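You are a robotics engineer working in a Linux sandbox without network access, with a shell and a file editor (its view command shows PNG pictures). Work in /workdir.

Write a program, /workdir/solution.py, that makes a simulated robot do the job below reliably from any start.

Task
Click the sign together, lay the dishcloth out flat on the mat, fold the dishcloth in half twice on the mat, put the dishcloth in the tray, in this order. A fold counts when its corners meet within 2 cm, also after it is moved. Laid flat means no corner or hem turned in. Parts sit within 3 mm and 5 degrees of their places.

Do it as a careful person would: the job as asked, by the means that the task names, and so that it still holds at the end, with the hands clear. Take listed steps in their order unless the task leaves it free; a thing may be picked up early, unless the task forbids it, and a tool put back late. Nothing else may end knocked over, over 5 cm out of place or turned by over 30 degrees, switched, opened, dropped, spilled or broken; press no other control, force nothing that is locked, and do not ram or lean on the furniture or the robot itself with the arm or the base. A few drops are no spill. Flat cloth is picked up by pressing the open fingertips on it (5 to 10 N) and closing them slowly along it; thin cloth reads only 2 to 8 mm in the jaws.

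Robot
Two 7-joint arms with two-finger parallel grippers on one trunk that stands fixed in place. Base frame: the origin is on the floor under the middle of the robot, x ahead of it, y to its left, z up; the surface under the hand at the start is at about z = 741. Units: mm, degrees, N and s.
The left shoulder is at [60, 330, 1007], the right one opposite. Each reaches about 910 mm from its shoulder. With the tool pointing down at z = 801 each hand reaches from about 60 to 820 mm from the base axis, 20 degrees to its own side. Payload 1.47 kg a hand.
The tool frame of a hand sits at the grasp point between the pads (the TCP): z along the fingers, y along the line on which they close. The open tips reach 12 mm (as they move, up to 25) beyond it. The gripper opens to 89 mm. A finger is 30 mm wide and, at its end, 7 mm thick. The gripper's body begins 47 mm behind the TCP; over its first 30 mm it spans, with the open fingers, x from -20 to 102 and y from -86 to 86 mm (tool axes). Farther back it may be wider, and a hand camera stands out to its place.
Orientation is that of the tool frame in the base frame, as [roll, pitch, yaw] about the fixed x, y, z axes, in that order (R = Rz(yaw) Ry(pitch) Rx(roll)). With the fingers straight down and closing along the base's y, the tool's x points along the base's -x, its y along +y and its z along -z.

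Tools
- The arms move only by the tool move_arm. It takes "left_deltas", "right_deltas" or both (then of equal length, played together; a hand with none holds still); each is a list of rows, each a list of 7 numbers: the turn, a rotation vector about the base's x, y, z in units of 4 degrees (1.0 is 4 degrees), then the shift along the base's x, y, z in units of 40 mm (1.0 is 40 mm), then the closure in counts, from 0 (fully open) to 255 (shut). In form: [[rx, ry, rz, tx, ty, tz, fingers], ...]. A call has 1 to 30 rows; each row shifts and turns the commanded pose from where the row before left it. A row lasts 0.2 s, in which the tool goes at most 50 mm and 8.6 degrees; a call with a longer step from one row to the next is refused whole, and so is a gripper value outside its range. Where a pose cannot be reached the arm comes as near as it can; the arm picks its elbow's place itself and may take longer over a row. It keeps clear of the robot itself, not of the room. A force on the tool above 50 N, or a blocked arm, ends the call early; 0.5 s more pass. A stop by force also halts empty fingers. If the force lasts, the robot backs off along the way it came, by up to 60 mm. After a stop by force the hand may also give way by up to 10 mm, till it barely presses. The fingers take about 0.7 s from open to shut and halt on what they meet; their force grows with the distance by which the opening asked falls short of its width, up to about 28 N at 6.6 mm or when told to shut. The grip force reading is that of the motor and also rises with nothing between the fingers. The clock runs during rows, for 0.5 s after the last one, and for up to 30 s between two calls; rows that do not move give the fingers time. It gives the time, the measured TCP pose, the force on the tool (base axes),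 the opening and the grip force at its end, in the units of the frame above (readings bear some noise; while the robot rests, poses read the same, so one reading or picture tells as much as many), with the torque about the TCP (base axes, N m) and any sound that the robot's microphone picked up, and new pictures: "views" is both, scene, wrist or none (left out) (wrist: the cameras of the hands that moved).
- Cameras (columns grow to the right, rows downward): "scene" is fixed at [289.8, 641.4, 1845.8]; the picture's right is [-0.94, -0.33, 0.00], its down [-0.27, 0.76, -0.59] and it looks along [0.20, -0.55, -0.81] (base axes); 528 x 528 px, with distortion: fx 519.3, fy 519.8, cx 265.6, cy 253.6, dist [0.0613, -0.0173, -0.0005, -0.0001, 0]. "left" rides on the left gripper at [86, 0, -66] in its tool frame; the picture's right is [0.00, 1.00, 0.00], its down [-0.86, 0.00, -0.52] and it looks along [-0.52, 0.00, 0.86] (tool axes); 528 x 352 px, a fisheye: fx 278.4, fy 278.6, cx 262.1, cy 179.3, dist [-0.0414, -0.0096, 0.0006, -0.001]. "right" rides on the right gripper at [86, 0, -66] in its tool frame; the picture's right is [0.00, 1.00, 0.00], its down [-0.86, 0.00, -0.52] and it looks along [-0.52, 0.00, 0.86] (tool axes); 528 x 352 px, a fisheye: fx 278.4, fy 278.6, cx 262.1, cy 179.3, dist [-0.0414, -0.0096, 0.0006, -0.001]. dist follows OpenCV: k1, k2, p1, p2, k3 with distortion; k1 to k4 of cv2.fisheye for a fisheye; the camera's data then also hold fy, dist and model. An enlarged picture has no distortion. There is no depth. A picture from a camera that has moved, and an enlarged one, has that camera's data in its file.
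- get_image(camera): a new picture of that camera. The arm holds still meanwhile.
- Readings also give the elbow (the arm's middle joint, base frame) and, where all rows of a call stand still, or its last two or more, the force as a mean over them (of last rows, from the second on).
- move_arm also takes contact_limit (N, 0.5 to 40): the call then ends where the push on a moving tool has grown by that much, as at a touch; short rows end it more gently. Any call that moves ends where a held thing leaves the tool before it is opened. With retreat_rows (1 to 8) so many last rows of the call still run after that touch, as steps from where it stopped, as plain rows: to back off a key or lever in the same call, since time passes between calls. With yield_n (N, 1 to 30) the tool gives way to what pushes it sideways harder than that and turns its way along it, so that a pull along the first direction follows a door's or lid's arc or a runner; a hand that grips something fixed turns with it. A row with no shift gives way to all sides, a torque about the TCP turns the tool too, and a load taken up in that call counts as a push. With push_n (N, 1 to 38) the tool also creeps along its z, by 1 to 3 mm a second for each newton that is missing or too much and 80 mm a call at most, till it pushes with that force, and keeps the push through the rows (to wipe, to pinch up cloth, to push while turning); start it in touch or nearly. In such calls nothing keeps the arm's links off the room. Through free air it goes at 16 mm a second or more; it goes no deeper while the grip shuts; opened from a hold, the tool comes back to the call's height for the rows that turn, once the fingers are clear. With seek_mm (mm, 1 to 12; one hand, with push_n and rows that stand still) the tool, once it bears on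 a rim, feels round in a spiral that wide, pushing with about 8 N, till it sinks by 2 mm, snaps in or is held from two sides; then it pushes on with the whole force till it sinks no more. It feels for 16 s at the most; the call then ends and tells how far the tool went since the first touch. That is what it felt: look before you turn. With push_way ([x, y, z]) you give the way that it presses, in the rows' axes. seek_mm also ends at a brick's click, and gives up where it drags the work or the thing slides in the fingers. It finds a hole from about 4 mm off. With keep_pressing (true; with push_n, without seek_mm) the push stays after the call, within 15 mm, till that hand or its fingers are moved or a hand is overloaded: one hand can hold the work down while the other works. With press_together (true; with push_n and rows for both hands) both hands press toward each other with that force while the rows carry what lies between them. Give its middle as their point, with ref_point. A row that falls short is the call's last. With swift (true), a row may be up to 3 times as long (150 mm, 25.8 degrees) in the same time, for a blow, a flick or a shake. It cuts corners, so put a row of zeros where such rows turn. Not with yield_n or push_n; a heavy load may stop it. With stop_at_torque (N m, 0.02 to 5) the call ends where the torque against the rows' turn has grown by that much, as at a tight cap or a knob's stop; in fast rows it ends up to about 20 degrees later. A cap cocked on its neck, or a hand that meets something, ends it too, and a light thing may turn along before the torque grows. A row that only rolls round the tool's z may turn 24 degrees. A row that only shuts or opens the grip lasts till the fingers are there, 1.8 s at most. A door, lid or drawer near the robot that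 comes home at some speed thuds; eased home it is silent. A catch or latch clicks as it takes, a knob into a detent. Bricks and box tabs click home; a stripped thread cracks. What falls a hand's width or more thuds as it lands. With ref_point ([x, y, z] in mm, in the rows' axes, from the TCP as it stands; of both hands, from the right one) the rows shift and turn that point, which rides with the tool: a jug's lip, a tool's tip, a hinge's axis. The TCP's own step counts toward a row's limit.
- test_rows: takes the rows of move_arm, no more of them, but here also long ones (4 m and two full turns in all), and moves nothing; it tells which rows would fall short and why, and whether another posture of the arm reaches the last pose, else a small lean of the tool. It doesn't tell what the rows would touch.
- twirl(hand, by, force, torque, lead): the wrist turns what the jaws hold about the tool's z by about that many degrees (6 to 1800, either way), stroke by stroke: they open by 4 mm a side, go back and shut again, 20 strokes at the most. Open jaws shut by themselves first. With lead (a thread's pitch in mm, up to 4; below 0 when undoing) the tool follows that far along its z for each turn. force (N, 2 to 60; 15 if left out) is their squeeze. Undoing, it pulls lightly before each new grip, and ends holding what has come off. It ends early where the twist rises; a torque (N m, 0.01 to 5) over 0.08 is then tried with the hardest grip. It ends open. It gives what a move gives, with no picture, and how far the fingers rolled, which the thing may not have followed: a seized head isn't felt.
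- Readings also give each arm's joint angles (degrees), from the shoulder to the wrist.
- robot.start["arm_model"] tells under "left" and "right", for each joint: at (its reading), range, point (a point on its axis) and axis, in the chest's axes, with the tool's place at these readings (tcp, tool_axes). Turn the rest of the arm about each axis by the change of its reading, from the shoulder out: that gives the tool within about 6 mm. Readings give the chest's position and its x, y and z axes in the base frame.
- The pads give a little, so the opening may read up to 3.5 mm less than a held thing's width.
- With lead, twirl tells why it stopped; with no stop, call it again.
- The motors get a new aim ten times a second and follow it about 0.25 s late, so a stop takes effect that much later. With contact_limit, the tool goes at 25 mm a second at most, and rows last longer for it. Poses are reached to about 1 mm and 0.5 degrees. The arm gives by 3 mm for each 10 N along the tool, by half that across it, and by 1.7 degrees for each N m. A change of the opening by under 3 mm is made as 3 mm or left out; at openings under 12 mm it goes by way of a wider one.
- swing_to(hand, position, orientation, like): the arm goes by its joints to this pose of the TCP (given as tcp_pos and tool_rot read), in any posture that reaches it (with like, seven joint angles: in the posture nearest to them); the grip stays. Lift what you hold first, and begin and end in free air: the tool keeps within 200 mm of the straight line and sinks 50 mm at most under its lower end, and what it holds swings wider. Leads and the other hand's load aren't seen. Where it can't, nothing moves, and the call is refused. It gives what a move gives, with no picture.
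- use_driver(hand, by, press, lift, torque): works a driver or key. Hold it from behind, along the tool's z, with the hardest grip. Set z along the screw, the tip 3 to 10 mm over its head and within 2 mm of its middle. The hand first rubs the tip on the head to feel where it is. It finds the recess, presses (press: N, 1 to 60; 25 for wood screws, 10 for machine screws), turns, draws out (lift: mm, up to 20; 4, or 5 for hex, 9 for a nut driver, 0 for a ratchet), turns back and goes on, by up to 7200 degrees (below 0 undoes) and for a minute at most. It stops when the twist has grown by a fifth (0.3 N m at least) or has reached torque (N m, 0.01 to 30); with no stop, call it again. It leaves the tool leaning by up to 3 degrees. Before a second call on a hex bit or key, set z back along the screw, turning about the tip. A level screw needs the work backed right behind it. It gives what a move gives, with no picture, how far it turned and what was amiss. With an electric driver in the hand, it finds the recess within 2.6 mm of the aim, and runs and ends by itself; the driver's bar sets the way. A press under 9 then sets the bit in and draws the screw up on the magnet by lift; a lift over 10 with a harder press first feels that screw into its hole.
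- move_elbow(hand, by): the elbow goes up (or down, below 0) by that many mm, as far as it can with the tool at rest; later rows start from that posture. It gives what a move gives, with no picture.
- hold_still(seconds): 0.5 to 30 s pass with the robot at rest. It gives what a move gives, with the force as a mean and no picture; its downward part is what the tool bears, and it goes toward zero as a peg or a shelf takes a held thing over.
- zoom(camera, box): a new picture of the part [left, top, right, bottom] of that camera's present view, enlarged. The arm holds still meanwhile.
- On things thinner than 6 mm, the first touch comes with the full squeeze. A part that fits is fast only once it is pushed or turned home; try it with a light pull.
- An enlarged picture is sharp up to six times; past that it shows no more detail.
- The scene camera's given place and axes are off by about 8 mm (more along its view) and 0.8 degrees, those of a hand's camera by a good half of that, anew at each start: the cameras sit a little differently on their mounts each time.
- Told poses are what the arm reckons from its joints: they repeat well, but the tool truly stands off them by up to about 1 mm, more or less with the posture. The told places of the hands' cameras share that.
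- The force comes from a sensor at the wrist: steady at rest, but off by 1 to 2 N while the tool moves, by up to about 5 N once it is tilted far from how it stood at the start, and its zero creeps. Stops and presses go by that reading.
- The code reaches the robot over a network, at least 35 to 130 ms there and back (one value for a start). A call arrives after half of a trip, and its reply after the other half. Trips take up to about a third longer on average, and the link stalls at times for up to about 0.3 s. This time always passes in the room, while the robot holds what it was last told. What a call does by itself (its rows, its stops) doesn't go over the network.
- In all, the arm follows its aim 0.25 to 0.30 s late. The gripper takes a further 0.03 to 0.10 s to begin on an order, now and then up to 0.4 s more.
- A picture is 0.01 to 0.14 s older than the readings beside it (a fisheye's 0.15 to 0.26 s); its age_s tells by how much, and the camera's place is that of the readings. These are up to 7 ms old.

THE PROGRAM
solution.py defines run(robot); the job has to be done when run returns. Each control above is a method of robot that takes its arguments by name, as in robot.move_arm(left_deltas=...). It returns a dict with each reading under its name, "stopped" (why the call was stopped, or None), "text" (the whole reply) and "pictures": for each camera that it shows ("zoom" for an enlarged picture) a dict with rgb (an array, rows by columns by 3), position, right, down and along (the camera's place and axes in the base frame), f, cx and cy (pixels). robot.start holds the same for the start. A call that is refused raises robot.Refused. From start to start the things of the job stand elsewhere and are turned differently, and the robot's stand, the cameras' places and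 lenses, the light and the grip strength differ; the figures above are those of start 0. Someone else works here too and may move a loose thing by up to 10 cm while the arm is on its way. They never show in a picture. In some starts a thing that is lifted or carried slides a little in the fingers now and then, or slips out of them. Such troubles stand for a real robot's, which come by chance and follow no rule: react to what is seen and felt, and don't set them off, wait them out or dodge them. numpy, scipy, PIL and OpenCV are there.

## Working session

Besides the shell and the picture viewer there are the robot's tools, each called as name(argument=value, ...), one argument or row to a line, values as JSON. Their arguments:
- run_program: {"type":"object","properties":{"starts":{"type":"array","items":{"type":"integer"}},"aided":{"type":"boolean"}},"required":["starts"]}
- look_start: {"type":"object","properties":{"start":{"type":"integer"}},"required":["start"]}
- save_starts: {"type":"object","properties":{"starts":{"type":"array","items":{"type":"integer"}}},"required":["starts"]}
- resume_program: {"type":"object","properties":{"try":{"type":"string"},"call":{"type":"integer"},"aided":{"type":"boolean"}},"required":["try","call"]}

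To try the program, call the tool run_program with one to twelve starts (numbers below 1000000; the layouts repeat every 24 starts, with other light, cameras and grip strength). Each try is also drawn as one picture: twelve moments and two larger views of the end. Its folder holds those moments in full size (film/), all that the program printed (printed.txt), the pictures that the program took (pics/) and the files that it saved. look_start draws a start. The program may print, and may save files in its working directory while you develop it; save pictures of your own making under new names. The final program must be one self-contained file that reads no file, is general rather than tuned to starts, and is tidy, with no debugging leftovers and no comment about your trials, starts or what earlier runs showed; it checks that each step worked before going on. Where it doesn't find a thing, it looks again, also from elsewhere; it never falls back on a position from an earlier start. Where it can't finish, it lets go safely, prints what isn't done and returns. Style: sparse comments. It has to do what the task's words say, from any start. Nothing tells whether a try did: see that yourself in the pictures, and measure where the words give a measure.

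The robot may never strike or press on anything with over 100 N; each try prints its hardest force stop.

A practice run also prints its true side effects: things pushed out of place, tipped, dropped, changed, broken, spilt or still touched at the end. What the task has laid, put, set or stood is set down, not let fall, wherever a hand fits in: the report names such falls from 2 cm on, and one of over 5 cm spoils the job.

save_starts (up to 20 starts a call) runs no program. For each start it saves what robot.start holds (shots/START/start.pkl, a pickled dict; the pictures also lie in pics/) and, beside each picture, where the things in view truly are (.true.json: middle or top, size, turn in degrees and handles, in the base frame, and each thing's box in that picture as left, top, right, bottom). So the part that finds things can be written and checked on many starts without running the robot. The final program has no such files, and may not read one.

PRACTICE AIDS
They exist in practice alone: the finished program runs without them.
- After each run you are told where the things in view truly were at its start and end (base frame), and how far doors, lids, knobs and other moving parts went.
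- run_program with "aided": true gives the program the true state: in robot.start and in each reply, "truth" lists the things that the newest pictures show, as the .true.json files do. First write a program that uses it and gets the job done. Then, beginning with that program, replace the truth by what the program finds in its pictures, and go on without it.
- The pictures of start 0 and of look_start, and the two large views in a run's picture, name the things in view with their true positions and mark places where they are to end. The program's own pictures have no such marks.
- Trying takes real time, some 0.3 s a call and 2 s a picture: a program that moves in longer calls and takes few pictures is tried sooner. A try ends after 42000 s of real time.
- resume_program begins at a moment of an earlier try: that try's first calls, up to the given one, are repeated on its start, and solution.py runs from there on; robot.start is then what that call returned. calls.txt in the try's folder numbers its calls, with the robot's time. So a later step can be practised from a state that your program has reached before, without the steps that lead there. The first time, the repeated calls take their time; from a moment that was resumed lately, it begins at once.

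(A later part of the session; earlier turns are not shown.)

```bash
cd /workdir; cat src/a_core.py
```

```text
"""Click the price sign together, then lay out, fold twice and put away the dishcloth."""
import collections
import contextlib
import functools
import itertools
import re

import cv2
import numpy as np
from scipy.optimize import least_squares
from scipy.spatial.transform import Rotation

X, Y, Z = np.eye(3)
TABLE = 740.0
MAT = 741.0


class Failed(Exception):
    """A step did not work."""


class Hopeless(Exception):
    """Trying again will not help."""


# ---------------------------------------------------------------- geometry

def unit(v):
    v = np.asarray(v, float)
    return v / np.linalg.norm(v, axis=-1, keepdims=True)


def norm(v):
    return np.linalg.norm(v, axis=-1)


def sin(deg):
    return np.sin(np.radians(deg))


def cos(deg):
    return np.cos(np.radians(deg))


def wrap(deg, period=360):
    return (deg + period / 2) % period - period / 2


def heading(deg):
    return np.array([cos(deg), sin(deg), 0.0])


def bearing(v):
    return np.degrees(np.arctan2(v[1], v[0]))


def at(p, z):
    return np.array([p[0], p[1], z], float)


def turn(axis, deg):
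    return Rotation.from_rotvec(unit(axis) * np.radians(deg)).as_matrix()


def turn_between(R0, R1):
    return Rotation.from_matrix(R1 @ R0.T).as_rotvec(degrees=True)


def tool(azimuth, tilt=0.0, roll=0.0):
    """Fingers down, camera side toward the azimuth; a positive tilt points them to that side."""
    return turn(Z, azimuth) @ turn(Y, -tilt) @ turn(X, roll) @ np.diag([1.0, -1.0, -1.0])


def tip(width):
    """How far the fingertips reach beyond the TCP at this opening."""
    return 12 + 13 * np.sqrt(max(0.0, 1 - (width / 89) ** 2))


def ramp(n):
    return np.arange(1, n + 1) / n


def polyline(points, step):
    points = np.array(points, float)
    s = np.r_[0, np.cumsum(norm(np.diff(points, axis=0)))]
    marks = ramp(int(np.ceil(s[-1] / step))) * s[-1]
    return np.stack([np.interp(marks, s, column) for column in points.T], 1)


class Box:
    def __init__(self, centre, R, size):
        self.centre, self.R, self.half = np.array(centre, float), R, np.array(size, float) / 2

    def lattice(self):
        return block(*np.outer(self.half, np.linspace(-1, 1, 7))) @ self.R.T + self.centre

    def distance(self, points):
        d = np.abs((points - self.centre) @ self.R) - self.half
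        return norm(np.maximum(d, 0)) + np.minimum(d.max(-1), 0)

    def hides(self, origin, points, margin):
        start, ways = (origin - self.centre) @ self.R, (points - origin) @ self.R + 1e-9
        a, b = (-self.half - margin - start) / ways, (self.half + margin - start) / ways
        enter, leave = np.minimum(a, b).max(-1), np.maximum(a, b).min(-1)
        return (enter < leave) & (enter < 1) & (enter > 0)


def boxed(pieces, p, R):
    return [Box(p + R @ (piece.min(0) + piece.max(0)) / 2, R, np.ptp(piece, axis=0)) for piece in pieces]


def balls_in(low, high, radius):
    """Spheres (x, y, z, r) that line the inside of a box."""
    low, high = np.array(low) + radius, np.array(high) - radius
    axes = [np.linspace(a, b, 1 + int(np.ceil(abs(b - a) / (1.6 * radius) - 1e-6))) for a, b in zip(low, high)]
    return np.array([(*p, radius) for p in itertools.product(*axes)])


@functools.lru_cache(None)
def hand_shape(width):
    w, t = width / 2, tip(width)
    linkage = [(x, w + y, t - z, 10) for x in (-4, 4) for y, z in ((10, 46), (22, 55), (34, 64), (42 - w / 5, 68 + w / 4))]
    finger = np.vstack([balls_in((-15, w, t - 14), (15, w + 7, t), 3.5),
                        balls_in((-15, w, t - 44), (15, w + 14, t - 13), 7), linkage])
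    body = np.vstack([balls_in((-24, -51, -75), (24, 51, -46), 12),
                      balls_in((-36, -52, -175), (36, 52, -70), 26),
                      balls_in((-54, -18, -122), (-30, 18, -80), 12),
                      balls_in((76, -20, -102), (110, 20, -60), 14),
                      [(45, 0, -115, 12), (65, 0, -103, 12), (0, 0, -200, 44), (0, 0, -245, 48)]])
    return np.vstack([finger, finger * [1, -1, 1, 1], body])


# ---------------------------------------------------------------- kinematics

class Chain:
    """Batched kinematics of one arm, from the model that the robot tells."""

    def __init__(self, start, side):
        model = start["arm_model"][side]
        origin, axes = np.array(start["chest position"]), np.array(start["chest axes"])
        self.zero, self.limits = np.array(model["at"]), np.array(model["range"])
        self.points = np.array(model["point"]) @ axes + origin
        self.axes = unit(np.array(model["axis"]) @ axes)
        self.tcp = np.array(model["tcp"]) @ axes + origin
        self.frame = Rotation.from_matrix((np.array(model["tool_axes"]) @ axes).T).as_matrix()
        self.skew = np.array([np.cross(np.eye(3), a) for a in self.axes])
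        self.shoulder = self.points[0]

    def forward(self, q):
        d = np.radians(q - self.zero)[..., None, None]
        turns = np.eye(3) + np.sin(d) * self.skew + (1 - np.cos(d)) * (self.skew @ self.skew)
        R, t = np.tile(np.eye(3), (len(q), 1, 1)), np.zeros((len(q), 3))
        points, axes = np.empty((2, len(q), 7, 3))
        for i in range(7):
            points[:, i], axes[:, i] = R @ self.points[i] + t, R @ self.axes[i]
            R = R @ turns[:, i]
            t = points[:, i] - R @ self.points[i]
        return R @ self.tcp + t, R @ self.frame, points, axes

    def linearise(self, q, p, R):
        p0, R0, points, axes = self.forward(q)
        error = np.c_[p - p0, 200 * Rotation.from_matrix(R @ R0.swapaxes(1, 2)).as_rotvec()]
        return error, np.concatenate([np.cross(axes, p0[:, None] - points), 200 * axes], 2)

    def solve(self, p, R, q, relax=30):
        """Joint angles and a strain figure (above 10: out of reach) for each pose, starting from q."""
        weight = np.array([0, 0, 60, 0, 20, 0, 3.0])
        for i in range(relax + 12):
            error, Jt = self.linearise(q, p, R)
            error *= np.minimum(1, 120 / (norm(error) + 1e-9))[:, None]
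            pull = weight * (i < relax)
            step = np.linalg.solve(Jt @ Jt.swapaxes(1, 2) + np.diag(pull + 40),
                                   Jt @ error[..., None] - (pull * np.radians(q))[..., None])[..., 0]
            q = np.clip(q + np.clip(np.degrees(step), -20, 20), self.limits[:, 0] + 3, self.limits[:, 1] - 3)
        error, Jt = self.linearise(q, p, R)
        margin = np.minimum(q - self.limits[:, 0], self.limits[:, 1] - q)
        agility = np.linalg.svd(Jt, compute_uv=False)[:, -1]
        strain = ((q[:, 2] / 50) ** 2 + (q[:, 4] / 70) ** 2 + (q[:, 6] / 170) ** 2
                  + (np.maximum(0, 25 - margin) ** 2).sum(1) / 80
                  + (np.maximum(0, 50 - q[:, 3]) / 9) ** 2 + (np.maximum(0, 50 - agility) / 18) ** 2)
        return q, strain + np.where(norm(error) > 1, 100 + norm(error), 0)

    def postures(self, p, R):
        """The most relaxed posture, elbow up, for each pose."""
        p, R = np.reshape(p, (-1, 3)), np.reshape(R, (-1, 3, 3))
        out = p - 240 * R[:, :, 2] - self.shoulder
        base = np.degrees(np.arctan2(out[:, 1], out[:, 0])) * self.axes[0, 2].round()
        seeds = np.array([(0, 10, 0, 105, q5, q6, q7) for q5, q6 in ((0, 60), (0, -40), (50, 40), (-50, 40))
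                          for q7 in (-110, 0, 110)], float)
        q = np.tile(seeds, (len(p), 1))
        q[:, 0] = np.repeat(base, len(seeds))
        q, strain = self.solve(np.repeat(p, len(seeds), 0), np.repeat(R, len(seeds), 0), q)
        best = strain.reshape(len(p), -1).argmin(1) + np.arange(len(p)) * len(seeds)
        return q[best], strain[best]

    def links(self, q):
        """Spheres along the upper arm and the cranked forearm."""
        points, axes = self.forward(q)[2:]
        shoulder, elbow, wrist = points[:, 1], points[:, 3], points[:, 4]
        crank = wrist - axes[:, 4] * ((wrist - elbow) * axes[:, 4]).sum(1, keepdims=True) * 0.7
        balls = [np.c_[a + (b - a) * t, np.full(len(q), radius)] for a, b, radius, count
                 in ((shoulder, elbow, 66.0, 4), (elbow, crank, 58.0, 2), (crank, wrist, 52.0, 4)) for t in ramp(count)]
        return np.stack(balls, 1)


# ---------------------------------------------------------------- motion

class Rig:
    """The robot with its latest readings and what is known to stand around it."""

    def __init__(self, robot):
        self.robot, self.reading, self.settled, self.rows_played = robot, robot.start, False, 0
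        self.fixtures, self.parts = {"unseen": [Box((950, 0, TABLE + 130), np.eye(3), (460, 1400, 260))]}, []
        self.mat, self.low, self.high, self.doubted, self.dropped = None, None, None, [], False
        self.left, self.right = self.hands = Hand(self, "left"), Hand(self, "right")

    def call(self, control, **arguments):
        try:
            reply = getattr(self.robot, control)(**arguments)
        except self.robot.Refused as why:
            raise Failed(f"{control} was refused: {why}") from None
        if "left_tcp_pos" in reply:
            self.reading, self.settled = reply, control == "hold_still"
        return reply

    def all(self, kind):
        return [part for part in self.parts if type(part) is kind]

    def settle(self):
        """Pictures lag behind the readings, so they only count once the arms have come to rest."""
        if not self.settled:
            self.call("hold_still", seconds=0.8)

    def play(self, tracks, **options):
        """Runs (position, orientation, opening) rows for each hand; None keeps a value. Returns why it stopped."""
        for first in range(0, len(next(iter(tracks.values()))), 30):
            before = {hand: (hand.aim_p, hand.aim_R) for hand in tracks}
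            rows = {hand.side + "_deltas": [hand.row(*pose) for pose in track[first:first + 30]]
                    for hand, track in tracks.items()}
            try:
                stopped = self.call("move_arm", views="none", **rows, **options)["stopped"]
            except Failed:
                for hand, aim in before.items():
                    hand.aim_p, hand.aim_R = aim
                raise
            self.rows_played = first + next((int(n) for n in re.findall(r"in row (\d+)", stopped or "")), 30)
            for hand in tracks:
                if stopped or "push_n" in options:
                    hand.aim_p = hand.p
                if stopped and norm(turn_between(hand.R, hand.aim_R)) > 1.5:
                    hand.aim_R = hand.R
            if stopped:
                return stopped
        return None

    def clearance(self, balls, ignore=(), floor=True):
        """Least gap between each set of spheres and the room."""
        gap = balls[..., 2] - TABLE if floor else np.full(balls.shape[:-1], 999.0)
        loose = [part.boxes() for part in self.parts if part not in ignore and not part.holder]
        for box in itertools.chain(*self.fixtures.values(), *loose):
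            gap = np.minimum(gap, box.distance(balls[..., :3]))
        return (gap - balls[..., 3]).min(-1)


class Hand:
    def __init__(self, rig, side):
        self.rig, self.side = rig, side
        self.sign = 1 if side == "left" else -1
        self.chain = Chain(rig.robot.start, side)
        self.aim_p, self.aim_R = self.p, self.R
        self.opening = 0.0 if self.read("finger_force") > 10 else float(self.width)
        self.held, self.squeezed = None, 0.0
        self.eye = Eye(self)

    def read(self, name):
        return np.array(self.rig.reading[f"{self.side}_{name}"], float)

    p = property(lambda self: self.read("tcp_pos"))
    R = property(lambda self: Rotation.from_euler("xyz", self.read("tool_rot"), degrees=True).as_matrix())
    q = property(lambda self: self.read("joint angles"))
    width = property(lambda self: self.read("gripper_width"))
    force = property(lambda self: self.read("ft_force"))
    torque = property(lambda self: self.read("wrist_torque"))
    other = property(lambda self: self.rig.right if self.sign > 0 else self.rig.left)

    def outward(self, p):
        return bearing(p - self.chain.shoulder)

    def row(self, p, R, opening):
        p = self.aim_p if p is None else np.array(p, float)
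        R = self.aim_R if R is None else R
        self.opening = self.opening if opening is None else float(opening)
        row = [*turn_between(self.aim_R, R) / 4, *(p - self.aim_p) / 40, np.clip(255 * (1 - self.opening / 89), 0, 255)]
        self.aim_p, self.aim_R = p, R
        return [float(v) for v in row]

    def play(self, track, **options):
        return self.rig.play({self: track}, **options)

    def line(self, p=None, R=None, opening=None, step=25.0, rows=None):
        p = self.aim_p if p is None else np.array(p, float)
        spin = np.zeros(3) if R is None else turn_between(self.aim_R, R)
        rows = rows or int(max(1, np.ceil(norm(p - self.aim_p) / step), np.ceil(norm(spin) / 6)))
        return [(self.aim_p + (p - self.aim_p) * t,
                 Rotation.from_rotvec(spin * t, degrees=True).as_matrix() @ self.aim_R, opening) for t in ramp(rows)]

    def move(self, p=None, R=None, opening=None, step=25.0, rest=0):
        """A straight move through free air, which has to arrive."""
        p, R = self.aim_p if p is None else p, self.aim_R if R is None else R
        for _ in range(2):
            stopped = self.play(self.line(p, R, opening, step) + [(None, None, None)] * rest)
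            if stopped:
                break
            if norm(self.p - p) < 3 and norm(turn_between(self.R, R)) < 2:
                return
            self.aim_p, self.aim_R = self.p, self.R
        raise Failed(f"the {self.side} hand did not arrive: {stopped or 'out of reach'}")

    def grip(self, opening):
        if opening != self.opening:
            self.play([(None, None, opening)] + [(None, None, None)] * (2 if opening == 0 else 0))

    def shape(self, p, R, opening):
        balls = np.vstack([hand_shape(round(float(opening))), *([self.held.balls()] if self.held else [])])
        centres = np.einsum("nij,kj->nki", np.reshape(R, (-1, 3, 3)), balls[:, :3]) + np.reshape(p, (-1, 1, 3))
        return np.concatenate([centres, np.broadcast_to(balls[:, 3:], (*centres.shape[:2], 1))], 2)

    def body(self, q, opening):
        p, R = self.chain.forward(q)[:2]
        return np.concatenate([self.shape(p, R, opening), self.chain.links(q)], 1)

    def room(self, q, opening, ignore=(), alone=False):
        """Least gap to the room and, unless that is going to make way, to the other arm in each posture."""
        mine = self.body(q, opening)
        if alone:
            return self.rig.clearance(mine, ignore)
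        theirs = self.other.body(self.other.q[None], self.other.width)[0]
        large, theirs = mine[:, mine[0, :, 3] > 10], theirs[theirs[:, 3] > 10]
        apart = norm(large[:, :, None, :3] - theirs[:, :3]) - large[:, :, None, 3] - theirs[:, 3]
        return np.minimum(self.rig.clearance(mine, ignore), apart.min((1, 2)) - 30)

    def route(self, goal):
        """Postures from here to the goal that keep clear, raising the arm where needed."""
        start, best = self.q, None
        ends = self.room(np.array([start, goal]), self.width).min()
        for lift, fold in ((0, 0), (12, 0), (20, 15), (32, 20), (45, 35)):
            up = np.array([0, -lift, 0, fold, 0, 0, 0.0])
            via = [start, goal] if lift == 0 else [start, *np.clip([start + up, goal + up], *(self.chain.limits + [6, -6]).T), goal]
            gap = self.room(polyline(via, 4), self.width).min()
            if best is None or gap > best[0]:
                best = gap, via
            if gap > min(30, ends - 2):
                break
        if best[0] < min(6, ends - 2):
            raise Failed(f"no clear way for the {self.side} arm")
        return best[1]

    def swing(self, q):
        """Goes to a posture along the joints' straight line, in parts that the robot takes as given."""
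        start = self.q
        p = self.chain.forward(start + (q - start) * np.linspace(0, 1, 13)[:, None])[0]
        bulge = norm(p - np.linspace(p[0], p[-1], 13)).max()
        if bulge > 120 or p[:, 2].min() < min(p[0, 2], p[-1, 2]) - 30:
            self.swing((start + q) / 2)
            return self.swing(q)
        p, R = (v[0] for v in self.chain.forward(q[None])[:2])
        try:
            stopped = self.rig.call("swing_to", hand=self.side, position=p.tolist(), like=q.tolist(),
                                    orientation=Rotation.from_matrix(R).as_euler("xyz", degrees=True).tolist())["stopped"]
        except Failed:
            if np.abs(q - start).max() < 25:
                raise
            self.swing((start + q) / 2)
            return self.swing(q)
        self.aim_p, self.aim_R = (self.p, self.R) if stopped else (p, R)
        if stopped:
            raise Failed(f"the {self.side} arm was stopped: {stopped}")

    def go(self, p, R, q=None):
        if q is None:
            (q,), (strain,) = self.chain.postures(p, R)
            if strain > 100:
                raise Failed(f"the {self.side} arm cannot reach {np.round(p)}")
        if np.abs(q - self.q).max() < 12 and self.room(polyline([self.q, q + 1e-3], 3), self.width).min() > 10:
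            return self.move(p, R)
        for posture in self.route(q)[1:]:
            self.swing(posture)

    def home_in(self, p, R):
        """Corrects for the play in the joints."""
        self.move(p, R, step=10, rest=2)
        if norm(self.p - p) > 0.4:
            self.move(self.aim_p + p - self.p, rest=2)

    def park(self):
        p = np.array([330, self.sign * 600, 1010.0])
        if norm(self.p - p) > 20:
            self.go(p, tool(self.outward(p)))
```

```bash
cd /workdir; cat src/h_cloth.py
```

```text
# ---------------------------------------------------------------- seeing the cloth

OPEN, HALF, QUARTER = (400, 282), (400, 141), (200, 141)
CORNERS = np.array([(-1, -1), (1, -1), (1, 1), (-1, 1)])


class Cloth:
    """The cloth's outline as a rectangle of the given size; x runs along it, to the left or away from the robot."""

    def __init__(self, chart, size):
        fabric, ground = chart.layer("cloth", MAT + 1), sum(chart.layer(shade, MAT + 1) for shade in ("mat", "table", "tray"))
        ground = np.minimum(ground, 1)
        mask = largest(grown(grown(grown(fabric > 0.5, 3), -8), 5))
        self.size, self.area = np.array(size, float), mask.sum() * CELL ** 2
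        self.match, self.p, self.yaw = chart.slab(np.float32(mask) - ground, size, range(-44, 136, 4))
        fall = np.dstack(np.gradient(cv2.GaussianBlur(np.float32(mask), (0, 0), 1.5)))
        rim = mask & ~grown(mask, -CELL) & grown(ground > 0.5, 8)
        self.rim = (chart.grid[rim] - unit(fall[rim] + 1e-9) * CELL / 2 - self.p[:2]) @ self.R[:2, :2]
        self.corners = np.array([self.point(self.corner(signs)) for signs in CORNERS])

    R = property(lambda self: turn(Z, self.yaw))

    @property
    def warp(self):
        """How far the worst corner lies from that of a true rectangle."""
        ideal, seen = (CORNERS * self.size / 2) @ (1, 1j), (self.corners - self.corners.mean(0)) @ (1, 1j, 0)
        return np.abs(seen - ideal * np.exp(1j * np.angle(np.vdot(ideal, seen)))).max()

    def is_neat(self, match=0.88):
        return self.match > match and 0.9 < self.area / self.size.prod() < 1.15

    def point(self, local):
        return at(self.p + self.R[:, :2] @ local, MAT)

    def edge(self, axis, sign, place, reach=40):
        """Where the outline crosses this axis on this side, at a place along the other axis."""
        across, along = self.rim[:, axis], self.rim[:, 1 - axis]
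        near = ((np.abs(across - sign * self.size[axis] / 2) < 25) & (np.abs(along - place) < reach)
                & (np.abs(along) < self.size[1 - axis] / 2 - 14))
        if near.sum() < 8:
            return sign * self.size[axis] / 2
        return least_squares(lambda v: v[0] + v[1] * (along[near] - place) - across[near],
                             (np.median(across[near]), 0), loss="soft_l1").x[0]

    def corner(self, signs):
        return np.array([self.edge(axis, signs[axis], signs[1 - axis] * self.size[1 - axis] / 2, 90) for axis in (0, 1)])


def look_down(hand, place):
    """A list with a wide picture of this place from above; it is empty if the hand cannot get there."""
    spots = hand.eye.vantages(place, (0, hand.outward(place)), (31, 40, 50), (400,), 12)
    hand.grip(89)
    for spot in sorted(spots, key=lambda spot: spot[3] + 10 * spot[1][2, 2] + 4 * abs(spot[1][1, 0]))[:2]:
        with contextlib.suppress(Failed):
            hand.go(*spot[:3])
            return [hand.eye.wide()]
    return []


def bare_chart(rig, views, leftmost=np.inf):
    if not views:
        raise Failed("no camera can be brought over the cloth")
    chart = Chart(views, rig.low - 12, np.minimum(rig.high, (np.inf, leftmost)))
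    mask_known(rig, chart)
    return chart


def see_cloth(rig, centre, size):
    """Measures the cloth in a picture by each hand."""
    views = []
    for hand in rig.hands:
        hand.other.park()
        views += look_down(hand, centre + Y * hand.sign * size[0] / 5)
    return Cloth(bare_chart(rig, views), size)


# ---------------------------------------------------------------- laying the cloth out

Stance = collections.namedtuple("Stance", "cost hand track posture bodies")


def stances(hand, tracks, opening, drawbacks=0, marks=7):
    """Those tracks of poses that the arm can follow, the easiest first."""
    marks = np.linspace(0, len(tracks[0]) - 1, marks).astype(int)
    p, R = (np.array([[track[i][k] for track in tracks] for i in marks]) for k in (0, 1))
    first, worst = hand.chain.postures(p[0] + Z * 60, R[0])
    q, bodies = first, []
    for pose in zip(p, R):
        q, strain = hand.chain.solve(*pose, q, relax=6)
        worst = np.maximum(worst, strain)
        bodies.append(hand.body(q, opening))
    bodies = np.stack(bodies, 1)
    gap = hand.rig.clearance(bodies, floor=False).min(1)
    cost = worst + np.maximum(0, 25 - gap) / 3 + drawbacks
    return [Stance(cost[i], hand, tracks[i], first[i], bodies[i]) for i in cost.argsort() if worst[i] < 15 and gap[i] > 4]


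def easiest(choices):
    if not choices:
        raise Failed("the hand cannot reach the cloth")
    return choices[0]


def best_pair(lefts, rights):
    """The easiest two stances in which the arms keep apart."""
    for pair in sorted(itertools.product(lefts, rights), key=lambda pair: pair[0].cost + pair[1].cost)[:150]:
        a, b = (stance.bodies[:, stance.bodies[0, :, 3] > 10] for stance in pair)
        if (norm(a[:, :, None, :3] - b[:, None, :, :3]) - a[:, :, None, 3] - b[:, None, :, 3]).min() > 45:
            return pair
    raise Failed("the hands cannot reach the cloth")


def together(hands, tracks, **options):
    """Plays the tracks to their ends; cloth that merely brushes past open fingers is no reason to stop."""
    rig = hands[0].rig
    while tracks[0]:
        stopped = rig.play(dict(zip(hands, tracks)), **options)
        if stopped and ("left the tool" not in stopped or all(track[0][2] is None and hand.opening == 0
                                                              for hand, track in zip(hands, tracks))):
            raise Failed(stopped)
        tracks = [track[rig.rows_played:] for track in tracks]


def approach(chosen, opening):
    """Brings the hands to just above the beginnings of their tracks."""
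    hands = [stance.hand for stance in chosen]
    order = sorted(chosen, key=lambda stance: stance.hand.sign * stance.track[0][0][1])
    order[0].hand.other.park()
    for stance in order:
        stance.hand.grip(opening)
        stance.hand.go(stance.track[0][0] + Z * 60, stance.track[0][1], stance.posture)
    together(hands, [[(stance.track[0][0] + Z * z, None, None) for z in (40, 22, 10, 5, 5)] for stance in chosen])
    return hands


def rise(hands):
    together(hands, [[(hand.aim_p + Z * z, None, None) for z in (8, 20, 40, 65, 90)] for hand in hands])


def pressings(hand, way, places):
    """Stances for pressing on one of these places of the cloth (along, across, drawback) as it goes its way."""
    tracks, drawbacks = [], []
    for (along, across, drawback), spin, tilt in itertools.product(places, range(0, 360, 45), (0, 22)):
        tips = [at(pose, MAT) + turn(Z, pose[2]) @ (along, across, 0) for pose in way]
        tools = [tool(pose[2] + spin, tilt) for pose in way]
        if min(p[0] for p in tips) > hand.rig.low[0] + 36:
            tracks.append([(p - R[:, 2] * tip(45) + Z * 15 * sin(tilt), R) for p, R in zip(tips, tools)])
            drawbacks.append(drawback + tilt / 3)
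    return stances(hand, tracks, 45, np.array(drawbacks)) if tracks else []


def slide(chosen):
    """Draws the cloth along under the fingertips."""
    hands = approach(chosen, 45)
    press = dict(push_n=6, push_way=[0, 0, -1])
    together(hands, [[(None, None, None)] * 5 for _ in hands], **press)
    together(hands, [[(at(p, stance.hand.aim_p[2]), R, None) for p, R in stance.track] for stance in chosen], **press)
    rise(hands)


def uncover(rig):
    """Draws the cloth back from the parts, as far as it can hang over the table's edge without sliding off."""
    cloth = see_cloth(rig, rig.mat[0] + Y * 350, OPEN)
    report(rig, cloth, 'cover')
    far = (cloth.corners[1] + cloth.corners[2]) / 2
    pull = min(85, far[0] - rig.low[0] - 250)
    if pull > 20 and abs(cloth.yaw) < 40:
        way = np.linspace(at(cloth.p, cloth.yaw), at(cloth.p - X * pull, cloth.yaw), 8)
        choices = []
        for hand in rig.hands:
            sides = hand.sign * np.array([105, 75, 45])
            alongs = (rig.low[0] + 42 + pull - cloth.p[0] + sides * sin(cloth.yaw)) / cos(cloth.yaw)
            choices.append(pressings(hand, way, list(zip(alongs, sides, (0, 2, 5)))))
        slide(best_pair(*choices))


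def way_round(cloth, centre, yaw):
    """Poses (x, y, yaw) that swing the cloth round its far corner, which first draws back from what stands behind."""
    corner = np.array([200, -141, 0])
    start, end = cloth.p + cloth.R @ corner, centre + turn(Z, yaw) @ corner
    way = []
    for t in np.linspace(0, 1, 2 + int((7 * abs(yaw - cloth.yaw) + norm(end - start)) / 18)):
        shares = (min(1, 2.5 * t), t * t, 0) if start[0] > end[0] else (min(1, 2.5 * t), t, 0)
        now = cloth.yaw + (yaw - cloth.yaw) * t
        way.append(at(start + (end - start) * shares - turn(Z, now) @ corner, now))
    return way


def swing_round(rig, cloth, centre, yaw):
    way = way_round(cloth, centre, yaw)
    pair = best_pair(pressings(rig.left, way, [(160, -105, 0), (125, -105, 3)]),
                     pressings(rig.right, way, [(along, -105, along / 15 + 11) for along in range(-155, 30, 20)]))
    dbg('slide', [(float(s.cost.round(1)), fmt((s.track[0][0] - cloth.p) @ cloth.R)) for s in pair])
    slide(pair)


def square_up(rig, cloth, centre, yaw):
    """Draws the two corners of one long edge to their places, which pulls the rest straight."""
    R = turn(Z, yaw)
    misses = CORNERS * OPEN / 2 - ((cloth.corners - centre) @ R)[:, :2]
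    pair = max(((1, 0), (2, 3)), key=lambda pair: sum(norm(misses[i]) + misses[i, 1] * CORNERS[i, 1] for i in pair))
    choices = []
    for hand, i in zip(rig.hands, pair):
        begin = cloth.corners[i] - R[:, :2] @ (CORNERS[i] * 36)
        end = begin + R[:, :2] @ (misses[i] + CORNERS[i] * (2, 0))
        choices.append(pressings(hand, np.linspace(at(begin, yaw), at(end, yaw), 8), [(0, 0, 0)]))
    dbg('square', pair, fmt(misses))
    slide(best_pair(*choices))


def lay_out(rig, place):
    centre, yaw = rig.mat
    hem = centre + np.linspace((-141, -200, 10), (141, -200, 10), 9)
    goal = centre + Y * np.clip(35 - rig.fixtures["tray"][0].distance(hem).min(), 0, 14)
    for _ in range(6):
        cloth = see_cloth(rig, place, OPEN)
        report(rig, cloth, 'open')
        on_mat = (np.abs((cloth.corners - centre) @ turn(Z, yaw))[:, :2] < (160, 226)).all()
        if on_mat and cloth.warp < 7:
            return cloth
        if norm(cloth.p - goal) > 45 or abs(cloth.yaw - yaw - 90) > 12:
            swing_round(rig, cloth, goal, yaw + 90)
        else:
            square_up(rig, cloth, goal, yaw + 90)
        place = centre
    raise Hopeless("the cloth could not be laid out on the mat")
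```

```bash
cd /workdir; cat src/i_fold.py src/j_main.py
```

```text
# ---------------------------------------------------------------- folding

def pinch(hands):
    closing = [(None, None, 50)] * 5 + [(None, None, 50 * (1 - t)) for t in ramp(8)] + [(None, None, 0)] * 2
    together(hands, [closing] * len(hands), push_n=6)
    dbg('pinch', [float(hand.width) for hand in hands])
    if min(hand.width for hand in hands) < 1.2:
        together(hands, [[(hand.aim_p + Z * 6, None, w) for w in (20, 40, 50, 50)] for hand in hands])
        rise(hands)
        raise Failed("the cloth was not pinched")


def fold_lengthwise(rig, cloth):
    """Pinches both ends of the middle line, lifts the cloth till it hangs double and lays it down away from the robot."""
    ends = (cloth.corners[1] + cloth.corners[2]) / 2, (cloth.corners[0] + cloth.corners[3]) / 2
    along = unit(ends[0] - ends[1])
    away = np.cross(along, Z)
    back = (rig.mat[0] - (ends[0] + ends[1]) / 2) @ away - 170
    lift = [(0, 151 * t) for t in ramp(12)] + [(back * (1 - cos(180 * t)) / 2, 151) for t in ramp(12)] + [(back, 151)] * 3
    lay = polyline([(back, 151), (back + 20, 141), (back + 160, 101), (back + 251, 4)], 16)
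    choices = []
    for hand, end in zip(rig.hands, ends):
        p = end - along * hand.sign * 22 + Z * tip(50)
        choices.append(stances(hand, [[(p + away * d + Z * z, tool(bearing(along) + spin)) for d, z in [(0, 0), *lift, *lay]]
                                      for spin in (0, 180)], 50))
    hands = approach(best_pair(*choices), 50)
    pinch(hands)
    starts = [hand.aim_p for hand in hands]
    for path in (lift, lay):
        together(hands, [[(p + away * d + Z * z, None, None) for d, z in path] for p in starts])
    together(hands, [[(hand.aim_p + away * w / 2, None, w) for w in (10, 20, 30, 40, 50, 50)] for hand in hands])
    rise(hands)


def scoop_place(cloth, end, bite):
    """Where the tool starts to scoop the middle of this end of the cloth."""
    side = cloth.edge(1, 1, end * (cloth.size[0] / 2 - 35)) - 71
    return cloth.point((cloth.edge(0, end, side, 25) - end * (bite / 2 - 4), side)) + Z * (tip(bite + 8) + 2)


def scoop(stance, outward, bite, thickness, least):
    """Takes all layers at an edge: one finger holds them down while the other, bearing on the mat, sweeps them up."""
    hand, opening, (p, R), axis = stance.hand, bite + 8, stance.track[0], np.cross(outward, Z)
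    roll = np.degrees(thickness / (opening + 7))
    approach([stance], opening)
    hand.play(hand.line(R=turn(axis, -roll) @ R) + [(None, None, None)] * 3)
    idle, unloaded = hand.torque, hand.force
    for _ in range(5):
        together([hand], [[(None, turn(axis, -roll) @ R, None)] * 6], push_n=11)
        load = hand.force - unloaded
        lever = (1000 * (hand.torque - idle) @ axis - tip(opening) * load @ outward) / max(load[2], 3)
        dbg2('lever %.1f roll %.2f' % (lever, roll), hand.p)
        if abs(lever - CFG['lever']) < 4:
            break
        roll += (CFG['lever'] - lever) / 29
    start = hand.aim_p
    sweep = [(start - outward * opening / 2 * t, turn(axis, -roll - 2.2 * t) @ R, opening * (1 - t)) for t in ramp(CFG['sweep'])]
    together([hand], [sweep + [(None, None, 0)] * 6], push_n=11)
    w, low = float(hand.width), hand.aim_p
    together([hand], [hand.line(low + Z * 30 - outward * 3, R, step=8) + [(None, None, None)] * 2])
    dbg('scoop', w, float(hand.width))
    if hand.width < least:
        together([hand], [hand.line(low + Z * 10, step=8) + [(low + Z * 10 + outward * w / 2, None, w) for w in range(14, 85, 14)]])
        rise([hand])
        raise Failed("not all layers of the cloth were taken")


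def fold_across(rig, strip, bite):
    """Scoops up the left end, draws the strip along and turns that end over onto the other."""
    c = CFG
    hand, along = rig.left, strip.R[:, 0]
    p = scoop_place(strip, 1, bite)
    choices = stances(hand, [[(p + along * d, tool(bearing(along) + spin)) for d in (0, 130, -230)] for spin in (90, -90)], 56)
    scoop(easiest(choices), along, bite, 1.6, 4.0)
    together([hand], [hand.line(hand.aim_p + along * 130 + Z * 10, step=14)])
    tail = strip.point((-81, 0))
    rest = Cloth(bare_chart(rig, look_down(rig.right, tail), tail[1] + 200), QUARTER)
    rig.right.park()
    side = rest.edge(1, 1, -65) - 71
    end = rest.point((rest.edge(0, -1, side + 20, 40) + bite + c['d1'], side)) + Z * (16 + tip(0))
    dbg2('rest', rest.yaw, round(rest.match, 2), fmt(rest.corners[3] - rig.mat[0]), 'aim', fmt(end - rig.mat[0]))
    begin, R, twist = hand.aim_p, hand.aim_R, wrap(rest.yaw - strip.yaw, 180)
    together([hand], [[(begin + (end - begin) * (1 - cos(180 * t)) / 2 + Z * 120 * sin(180 * t), turn(Z, twist * t) @ R, None)
                       for t in ramp(28)]])
    # The outer finger stays put as a backstop while the end unrolls, then brushes over it.
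    release = [(end - along * w / 2, None, w) for w in (12, 20, 30, 40, 50, 60, 70, 70)]
    brush = [(end - along * (35 + d) - Z * z, None, None) for d, z in polyline([(0, 0), (10, 8), (42, 8), (54, 0)], 9)]
    together([hand], [release + brush])
    rise([hand])


def see_tray(rig):
    """Places the tray afresh and returns a chart of it."""
    rig.left.park()
    tray = rig.fixtures["tray"][0]
    views = [view for d in (-70, 70) for view in look_down(rig.right, at(tray.centre, TABLE) + tray.R[:, 0] * d)]
    if not views:
        raise Failed("no camera can be brought over the tray")
    find_tray(rig, Chart(views))
    centre = rig.fixtures["tray"][0].centre
    return Chart(views, centre - (210, 130, 0), centre + (210, 130, 0))


@contextlib.contextmanager
def hollow_tray(rig):
    """Lets the tray count by its sloping walls alone."""
    tray = rig.fixtures["tray"][0]
    rig.fixtures["tray"] = [Box(tray.centre + tray.R[:, axis] * sign * (tray.half[axis] - inset), tray.R @ turn((Y, -X)[axis], sign * lean),
                                np.where(np.arange(3) == axis, 6, (*(2 * tray.half[:2]), 64 / cos(lean))))
                            for axis, inset, lean in ((0, 33, 45), (1, 22, 32)) for sign in (1, -1)]
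    try:
        yield tray
    finally:
        rig.fixtures["tray"] = [tray]


def ways_into(tray, p, outward, hang):
    """Tracks that lift the cloth by its end, carry it and lay it down along the tray, the tool leaning ahead of it."""
    lay = polyline([(-150, hang + 75), (-125, hang + 5), (-76, hang - 30), (14, 22)], 14)
    for way, spin, lean in itertools.product((-1, 1), (90, -90), (45, 36)):
        ahead, R = tray.R[:, 0] * way, tool(bearing(outward) + spin)
        axis, twist = np.cross(Z, ahead), wrap(bearing(ahead) - bearing(outward))
        leaning = turn(axis, lean) @ turn(Z, twist) @ R
        laying = [(at(tray.centre, 744) + ahead * d + Z * z - leaning[:, 2] * tip(0), leaning) for d, z in lay]
        top = p + Z * (hang + 45) - outward * 40
        lifting = [(p + (top - p) * t, R) for t in ramp(12)]
        carrying = [(top + (laying[0][0] - top) * t + Z * 30 * sin(180 * t), turn(axis, lean * t) @ turn(Z, twist * t) @ R)
                    for t in (1 - cos(180 * ramp(30))) / 2]
        parted = laying[-1][0] + turn(axis, lean) @ -ahead * 14
        leaving = [(parted + ahead * 70 * t + Z * 36 * max(0, t - 0.4), leaning) for t in ramp(8)]
        yield [(p, R), *lifting, *carrying, *laying, *leaving], (45 - lean) / 3 + way


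def put_away(rig, quarter, bite):
    """Scoops up the cloth by its open end and lays it into the tray, where that end unrolls over the lower finger."""
    hand, outward = rig.right, -quarter.R[:, 0]
    p = scoop_place(quarter, -1, bite)
    with hollow_tray(rig) as tray:
        tracks, drawbacks = zip(*ways_into(tray, p - outward * (bite / 2 + 7) + Z * 30, outward, 215 - bite))
        stance = easiest(stances(hand, [[(p, track[0][1]), *track] for track in tracks], 34, np.array(drawbacks), 24))
    dbg('way', stance.cost.round(1), stance.track[-1][1][:, 2])
    scoop(stance, outward, bite, 4.0, 5.3)
    rows = [(p, R, None) for p, R in stance.track[2:]]
    together([hand], [rows[:42] + [(None, None, None)] * 4])
    together([hand], [rows[42:-8]])
    dbg('laid', float(hand.width))
    up = hand.aim_R[:, 1] * np.sign(hand.aim_R[2, 1])
    together([hand], [[(hand.aim_p + up * (w - 6) / 2, None, w) for w in (14, 22, 34, 34)] + rows[-8:]])
    rise([hand])


# ---------------------------------------------------------------- the job

def persist(rig, step):
    """Runs a step, which begins by looking, until it has worked."""
    for attempt in range(3):
        try:
            return step(rig, attempt)
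        except Failed as why:
            print(f"Trying again: {why}.")
            back_off(rig)
    raise Hopeless("it failed three times")


def first_fold(rig, attempt):
    fold_lengthwise(rig, lay_out(rig, rig.mat[0] + Y * (0 if attempt else 350)))


def second_fold(rig, attempt):
    strip = see_cloth(rig, rig.mat[0] + X * 35, HALF)
    report(rig, strip, 'strip')
    if not strip.is_neat():
        raise Failed("the first fold is not neat")
    fold_across(rig, strip, CFG['d'] + 4 * attempt)


def into_tray(rig, attempt):
    see_tray(rig)
    quarter = see_cloth(rig, rig.mat[0] + X * 35, QUARTER)
    report(rig, quarter, 'quarter'); rig.right.eye.zoom(quarter.p, 260)
    if not quarter.is_neat():
        raise Failed("the second fold is not neat")
    put_away(rig, quarter, CFG['td'] + 3 * attempt)
    laid = Cloth(see_tray(rig), QUARTER)
    report(rig, laid, 'tray'); rig.right.eye.zoom(laid.p, 300)
```

```bash
cd /workdir; cat src/g_sign.py src/f_plan.py
```

```text
# ---------------------------------------------------------------- handling the parts

SEATS = ((Post, Foot, (32, 0, 14)), (Post, Foot, (-32, 0, 14)), (Frame, Foot, (0, 0, 74)),
         (Card, Frame, (0, 0, 17)), (Clip, Card, (0, 0, 50)))


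def locate(rig, kind):
    """A loose part of this kind; the table is searched again, and from under the cloth, if none is known."""
    for shift in (0, 60, -60, None):
        for part in sorted(rig.all(kind), key=lambda part: part.fumbled):
            if not part.host:
                if part.confirmed or inspect(rig, part):
                    return part
                rig.parts.remove(part)
        if shift is None:
            raise Hopeless(f"the {kind.__name__.lower()} was not found")
        if shift == 60 or not (shift or rig.dropped):
            uncover(rig)
        rig.doubted = []
        take_stock(rig, list(look_over(rig, shift)), [kind])


def pick(hand, part, grip):
    p, R = compose(part.pose, grip.take)
    part.confirmed, part.fumbled = False, part.fumbled + 1
    hand.other.park()
    hand.grip(opening_for(grip.width))
    hand.go(p + Z * HOVER, R)
    if settle_on(hand.rig, part, [hand.eye.zoom(part.centre, 130)], 4) < (0.62 if part.fumbled == 1 else 0.42):
        raise Failed(f"the {part.name} has been moved")
    p, R = compose(part.pose, grip.take)
    hand.move(p + Z * 35, R, rest=1)
    hand.play(hand.line(p, step=5), contact_limit=5)
    if hand.p[2] < p[2] + 3:
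        hand.grip(0)
    if not -4.5 < hand.width - grip.width < 2.5 or hand.width < 0.3:
        hand.grip(opening_for(grip.width))
        hand.move(hand.aim_p + Z * HOVER)
        raise Failed(f"the {part.name} was not gripped")
    R = hand.R @ grip.hold[1].T
    part.place(hand.p - R @ grip.hold[0], R, holder=hand)
    hand.held, hand.squeezed = part, float(hand.width)
    hand.move(hand.aim_p + Z * 18, step=4)
    hand.move(hand.aim_p + Z * (HOVER - 18), step=12)


def still_held(hand):
    if hand.width < hand.squeezed - min(2, hand.squeezed / 2):
        part, hand.held, hand.rig.dropped = hand.held, None, True
        hand.rig.parts.remove(part)
        raise Failed(f"the {part.name} slipped out of the fingers")


def tool_for(hand, pose):
    """The pose of the tool that brings the held part to this pose."""
    p, R = hand.held.local
    return pose[0] - pose[1] @ R.T @ p, pose[1] @ R.T


def let_go(hand, pose, host=None):
    hand.grip(opening_for(hand.squeezed))
    part, hand.held = hand.held, None
    part.place(*pose, host=host)
    top = max(piece[:, 2].max() for piece in part.pieces())
    hand.move(at(hand.aim_p, max(hand.aim_p[2] + HOVER, top + 40)), step=12)


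def set_down(hand, pose):
    p, R = tool_for(hand, pose)
    hand.go(p + Z * HOVER, R)
    still_held(hand)
    hand.move(p + Z * 14)
    hand.play(hand.line(p - Z * 3, step=3), contact_limit=2.5)
    let_go(hand, pose)


def watch(hand, point):
    """Brings the other camera to look at the point along this hand's closing line; returns the cameras that see it."""
    watcher = hand.other
    watcher.grip(89)
    spots = watcher.eye.vantages(point, watcher.outward(point) + np.arange(-60, 61, 20), (50, 65, 78), (270, 340), 8)
    arm = hand.body(hand.q[None], hand.width)[0]
    arm = arm[arm[:, 3] > 10]

    def drawback(spot):
        camera = spot[0] + spot[1] @ watcher.eye.place
        line = np.linspace(camera, point, 12)[:-1, None]
        gap = (norm(line - arm[:, :3]) - arm[:, 3]).min()
        return (spot[3] + 12 * (1 - abs(unit(point - camera) @ hand.R[:, 1])) + max(0, 30 - gap) / 4
                + max(0, 45 - watcher.room(spot[2][None], 89)[0]) / 4)

    for spot in sorted(spots, key=drawback)[:3]:
        try:
            watcher.go(*spot[:3])
            return [hand.eye, watcher.eye]
        except Failed:
            continue
    return [hand.eye]


def sight_in(hand, eyes, foot, host):
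    """Measures the held part and the sign with both cameras."""
    rig, part = hand.rig, hand.held
    views = [eye.zoom(part.centre, 140) for eye in eyes]
    if measure(rig, part, views, (4, 0.5, 4), (0.3, 4, 0.3), axes=hand.R) < 0.6:
        if measure(rig, part, views, (10, 0.5, 10), (0.5, 15, 0.5), (20, 16, 12, 8, 5, 3, 2, 1, 0.6), hand.R) < 0.42:
            raise Failed(f"the {part.name} is not seen in the fingers")
    views = [eye.zoom((foot.centre + host.centre) / 2, 170 + host.p[2] - TABLE) for eye in eyes]
    if settle_on(rig, foot, views, 6) < 0.35:
        raise Failed("the foot has been moved")
    if host is not foot:
        views = [eye.zoom(host.centre, 140) for eye in eyes]
        measure(rig, host, views, (0.7, 0.7, 0.7), (0.7, 0.3, 0.5), (3, 2, 1, 0.6), host.R)


def click_in(hand, foot, host, seat):
    """Fits the held part into its seat, which is given in the host's frame."""
    part = hand.held
    p, R = tool_for(hand, compose(host.pose, seat))
    hand.other.park()
    hand.go(p + Z * HOVER, R)
    still_held(hand)
    eyes = watch(hand, (part.centre + compose(host.pose, seat)[0]) / 2)
    sight_in(hand, eyes, foot, host)
    pose = compose(host.pose, seat)
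    p, R = tool_for(hand, pose)
    for along, across in ((0, 0), (0, 1), (0, -1), (1.3, 0), (-1.3, 0), (0, 2), (0, -2)):
        hand.home_in(p + host.R @ (along, across, 0) + Z * (part.travel + 5), R)
        zero = hand.force
        hand.play(hand.line(hand.aim_p - Z * (part.travel + 6), step=2), contact_limit=3)
        dbg(part.name, along, across, 'left', hand.p - p, hand.force)
        if hand.p[2] > p[2] + part.resists:
            bear_down(hand, zero, 6, p[2])
            dbg('  pushed', hand.p - p, hand.force)
        if hand.p[2] < p[2] + part.resists:
            break
    else:
        raise Failed(f"the {part.name} does not go in")
    home = bear_down(hand, zero, part.takes, p[2] - 5)
    let_go(hand, pose, host)
    if not home:
        press_home(hand.rig, part)


def bear_down(hand, zero, limit, lowest):
    """Pushes straight down till a click is heard or the limit is reached, then eases off; tells whether it got so far.

    Under load the arm gives outward and pitches, which would jam the part; each step takes that back.
    """
    p, R, aim_R, home = hand.p, hand.R, hand.aim_R, False
    way = -Z - 0.27 * heading(hand.outward(p))
    for _ in range(20):
        sideways = at(0.3 * (hand.force - zero) + (p - hand.p) * (0.3 if hand.held else 1), 0)
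        step = (hand.aim_p + min(3.5, limit / 3) * way + sideways, R @ hand.R.T @ hand.aim_R, None)
        stopped = hand.play([step, (None, None, None)])
        dbg2('     ', (hand.p - p).round(1), (hand.force - zero).round(1), stopped or '', 'snap' if 'snap' in hand.rig.reading['text'] else '')
        home = "snap" in hand.rig.reading["text"] or (hand.force - zero)[2] > limit
        if home or stopped or hand.p[2] < lowest:
            break
    hand.play(hand.line(hand.p, aim_R, rows=4))
    return home


def press_home(rig, part):
    """Presses on the part from above with the shut fingertips, or with their lower edge where the tool has to lean."""
    top, lift, ways = part.p + part.R[:, 2] * part.crown, Z * (part.height - part.crown + 30), []
    tilts = np.repeat((0, 15, 30), 4)
    tools = np.array([tool(bearing(part.R[:, 0]) + spin, tilt) for spin, tilt in zip(itertools.cycle((0, 90, 180, 270)), tilts)])
    places = top - tools[:, :, 2] * tip(0) + tools[:, :, 0] * 14 * (tilts > 0)[:, None]
    for hand in rig.hands:
        q, strain = hand.chain.postures(places, tools)
        strain = np.maximum(strain, hand.chain.solve(places + lift, tools, q, relax=0)[1])
        cost = strain + tilts / 5 + 100 * (hand.room(q, 0, [other for other in rig.parts if other.host], alone=True) < 5)
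        cost += 50 * (part.crown < part.height) * (np.abs(tools[:, :, 0] @ part.R[:, 0]) > 0.5) * (tilts > 0)
        ways.append((cost.min(), hand, places[cost.argmin()], tools[cost.argmin()]))
    _, hand, p, R = min(ways, key=lambda way: way[0])
    hand.other.park()
    hand.grip(0)
    hand.go(p + lift, R)
    hand.home_in(p + Z * 14, R)
    zero = hand.force
    hand.play(hand.line(hand.aim_p - Z * 17, step=3), contact_limit=3)
    dbg('press left', hand.p - p, hand.side, round(np.degrees(np.arccos(-R[2, 2]))))
    home = bear_down(hand, zero, 38, p[2] - 6)
    hand.move(p + lift)
    return home


def proudness(rig, part):
    """How far a fitted part stands above its seat; None if it is not seen there."""
    foot, seat = rig.all(Foot)[0], part.local
    hands = sorted(rig.hands, key=lambda hand: norm(part.p - hand.chain.shoulder))
    for hand in hands:
        spots = hand.eye.vantages(part.centre, hand.outward(part.p) + np.arange(-40, 41, 20), (50, 65), (260,), alone=True)
        for spot in sorted(spots, key=lambda spot: spot[3] + 6 * abs(spot[1][:, 0] @ foot.R[:, 0]) - 4 * spot[1][2, 2])[:1]:
            hand.other.park()
            hand.grip(89)
            hand.go(*spot[:3])
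            views = [hand.eye.zoom((part.centre + foot.centre) / 2, 150 + part.p[2] - TABLE)]
            rig.parts.remove(part)
            settle_on(rig, foot, views, 4)
            rig.parts.append(part)
            support = measure(rig, part, views, (0.7, 0.5, 5), (0.5, 1.5, 0.5), axes=part.R)
            proud, part.local = part.local[0][2] - seat[0][2], seat
            dbg('check', part.name, round(support, 2), round(proud, 1))
            if support > 0.5:
                return proud
    return None


def back_off(rig):
    """Takes both hands up and away from whatever they are close to."""
    for hand in rig.hands:
        hand.aim_p, hand.aim_R = hand.p, hand.R
        if hand.held is None and hand.opening < 20:
            hand.grip(45)
        if hand.room(hand.q[None], hand.width, alone=True)[0] < 25:
            hand.play(hand.line(hand.p + Z * 60, step=12))


def free_spot(rig):
    spots = np.array([rig.mat[0] + (dx, dy, 0) for dx in (0, -70, 60) for dy in (-40, -130, 40)])
    return spots[np.minimum(rig.clearance(np.c_[spots, np.zeros(len(spots))][:, None], floor=False), 130).argmax()]


def make_sure(rig, part):
    """Looks at a fitted part and presses it home if it stands proud."""
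    for _ in range(3):
        proud = proudness(rig, part)
        if proud is None:
            rig.parts.remove(part)
            rig.dropped = True
            raise Failed(f"the {part.name} is not in its place")
        if proud < 2:
            return
        press_home(rig, part)
    raise Hopeless(f"the {part.name} does not go home")


def mount(rig, kind, host, place):
    """Gets one part into its place on the host, picking up from wherever a failed attempt has left off."""
    foot, seat, troubles = rig.all(Foot)[0], (np.array(place, float), np.eye(3)), 0
    for _ in range(10):
        hand = next((hand for hand in rig.hands if hand.held), None)
        fitted = [part for part in rig.all(kind) if part.host and norm(part.local[0] - place) < 10]
        try:
            if fitted:
                return make_sure(rig, fitted[0])
            if hand:
                still_held(hand)
                if not inspect(rig, foot):
                    raise Failed("the foot was not found")
                if troubles % 2 == 0 and hand.held.rests(foot.p):
                    put_aside(hand)
                    continue
            else:
                part = locate(rig, kind)
                hand, grip, pose, final = plan(rig, part, compose(host.pose, seat), free_spot(rig))
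                dbg('PLAN', part.name, hand.side, final)
                pick(hand, part, grip)
                if not final:
                    set_down(hand, pose)
                    continue
                seat = seat[0], host.R.T @ pose[1]
            click_in(hand, foot, host, seat)
        except Failed as why:
            print(f"Trying again: {why}.")
            troubles += 1
            back_off(rig)
    raise Hopeless(f"the {kind.__name__.lower()} could not be fitted")


def put_aside(hand):
    """Sets the held part down on the mat in the way that suits the arm best."""
    part = hand.held
    rests = part.rests(free_spot(hand.rig))
    rests += [(p, R @ turn(Z, spin)) for p, R in rests for spin in part.spins if type(part) is Post]
    hold = (-part.local[1].T @ part.local[0], part.local[1].T)
    hand.held = None
    cost = effort(hand, [Grip(hold, hold, hand.squeezed, True, 0)], rests, part)[0]
    hand.held = part
    if not np.isfinite(cost.min()):
        raise Failed(f"the {part.name} cannot be set down")
    hand.other.park()
    set_down(hand, rests[cost.argmin()])


def build_sign(rig):
    for kind, host, place in SEATS:
        mount(rig, kind, next(part for part in rig.all(host) if host is Foot or part.host), place)


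# ---------------------------------------------------------------- choosing grips

HOVER = 50.0


def compose(pose, local):
    return pose[0] + pose[1] @ local[0], pose[1] @ local[1]


def opening_for(width):
    return float(np.clip(width + 15, 28, 89))


def effort(hand, grips, poses, part=None):
    """How hard each grip is in each pose, infinite if impossible: as the part is taken, or as the given part is held."""
    cost, free = np.full((len(grips), len(poses)), np.inf), []
    for (i, grip), (j, pose) in itertools.product(enumerate(grips), enumerate(poses)):
        p, R = compose(pose, grip.hold if part else grip.take)
        if norm(p - 240 * R[:, 2] - hand.chain.shoulder) > 760 or R[2, 2] > -0.1:
            continue
        balls = hand.shape(p + np.outer((0, 0.4, 1), Z * HOVER), np.tile(R, (3, 1, 1)), opening_for(grip.width))
        above = balls[0, :, 2] - balls[0, :, 3] - TABLE
        gap = hand.rig.clearance(balls, [part], floor=False).min()
        if gap > 2 and above.min() > -1 and above[balls[0, :, 3] > 8].min() > 5:
            free.append((i, j, p, R, max(0, 6 - gap) / 2))
    if free:
        i, j, p, R, tight = map(np.array, zip(*free))
        q, strain = hand.chain.postures(p, R)
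        strain = np.maximum(strain, hand.chain.solve(p + Z * HOVER, R, q, relax=0)[1])
        clear = hand.rig.clearance(hand.chain.links(q), [part]) > 10
        cost[i, j] = np.where((strain < 25) & clear, strain + tight, np.inf)
    return cost


def best_few(hand, grips, cost, count):
    order = np.argsort(cost)[:min(count, np.isfinite(cost).sum())]
    return hand, [grips[i] for i in order], np.array(cost)[order]


def cheapest(ways, poses, part):
    """For each pose, the (cost, hand, grip) that brings the part there best."""
    best = [(np.inf, None, None)] * len(poses)
    for hand, grips, cost in ways:
        total = effort(hand, grips, poses, part) + cost[:, None]
        for j in range(len(poses) if grips else 0):
            if total[:, j].min() < best[j][0]:
                best[j] = total[:, j].min(), hand, grips[total[:, j].argmin()]
    return best


def plan(rig, part, seat, spot):
    """Hand, grip, pose and whether that is the seat; if not, it is a pose on the spot from which the seat is in reach."""
    seats = [(seat[0], seat[1] @ turn(Z, spin)) for spin in part.spins]
    grips = part.grips()
    costs = [(hand, effort(hand, grips, [part.pose])[:, 0] + [grip.drawback for grip in grips]) for hand in rig.hands]
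    firm = [best_few(hand, grips, np.where([grip.firm for grip in grips], cost, np.inf), 20) for hand, cost in costs]
    plans = [(*way, pose, True) for way, pose in zip(cheapest(firm, seats, part), seats)]
    rests = part.rests(spot)
    if min(way[0] for way in plans) > 9 and rests:
        finals = [grip for grip in type(part)(*rests[0]).grips() if grip.firm and grip.drawback < 2]
        onward = [best_few(hand, finals, effort(hand, finals, seats, part).min(1) + [grip.drawback for grip in finals], 4)
                  for hand in rig.hands]
        first = cheapest([best_few(hand, grips, cost, 8) for hand, cost in costs], rests, part)
        for (cost, hand, grip), then, pose in zip(first, cheapest(onward, rests, part), rests):
            plans.append((0.6 * (cost + then[0]) + 5, hand, grip, pose, False))
    best = min(plans, key=lambda way: way[0])
    if best[0] > 60:
        raise Failed(f"no hand can take the {part.name}")
    return best[1:]
```

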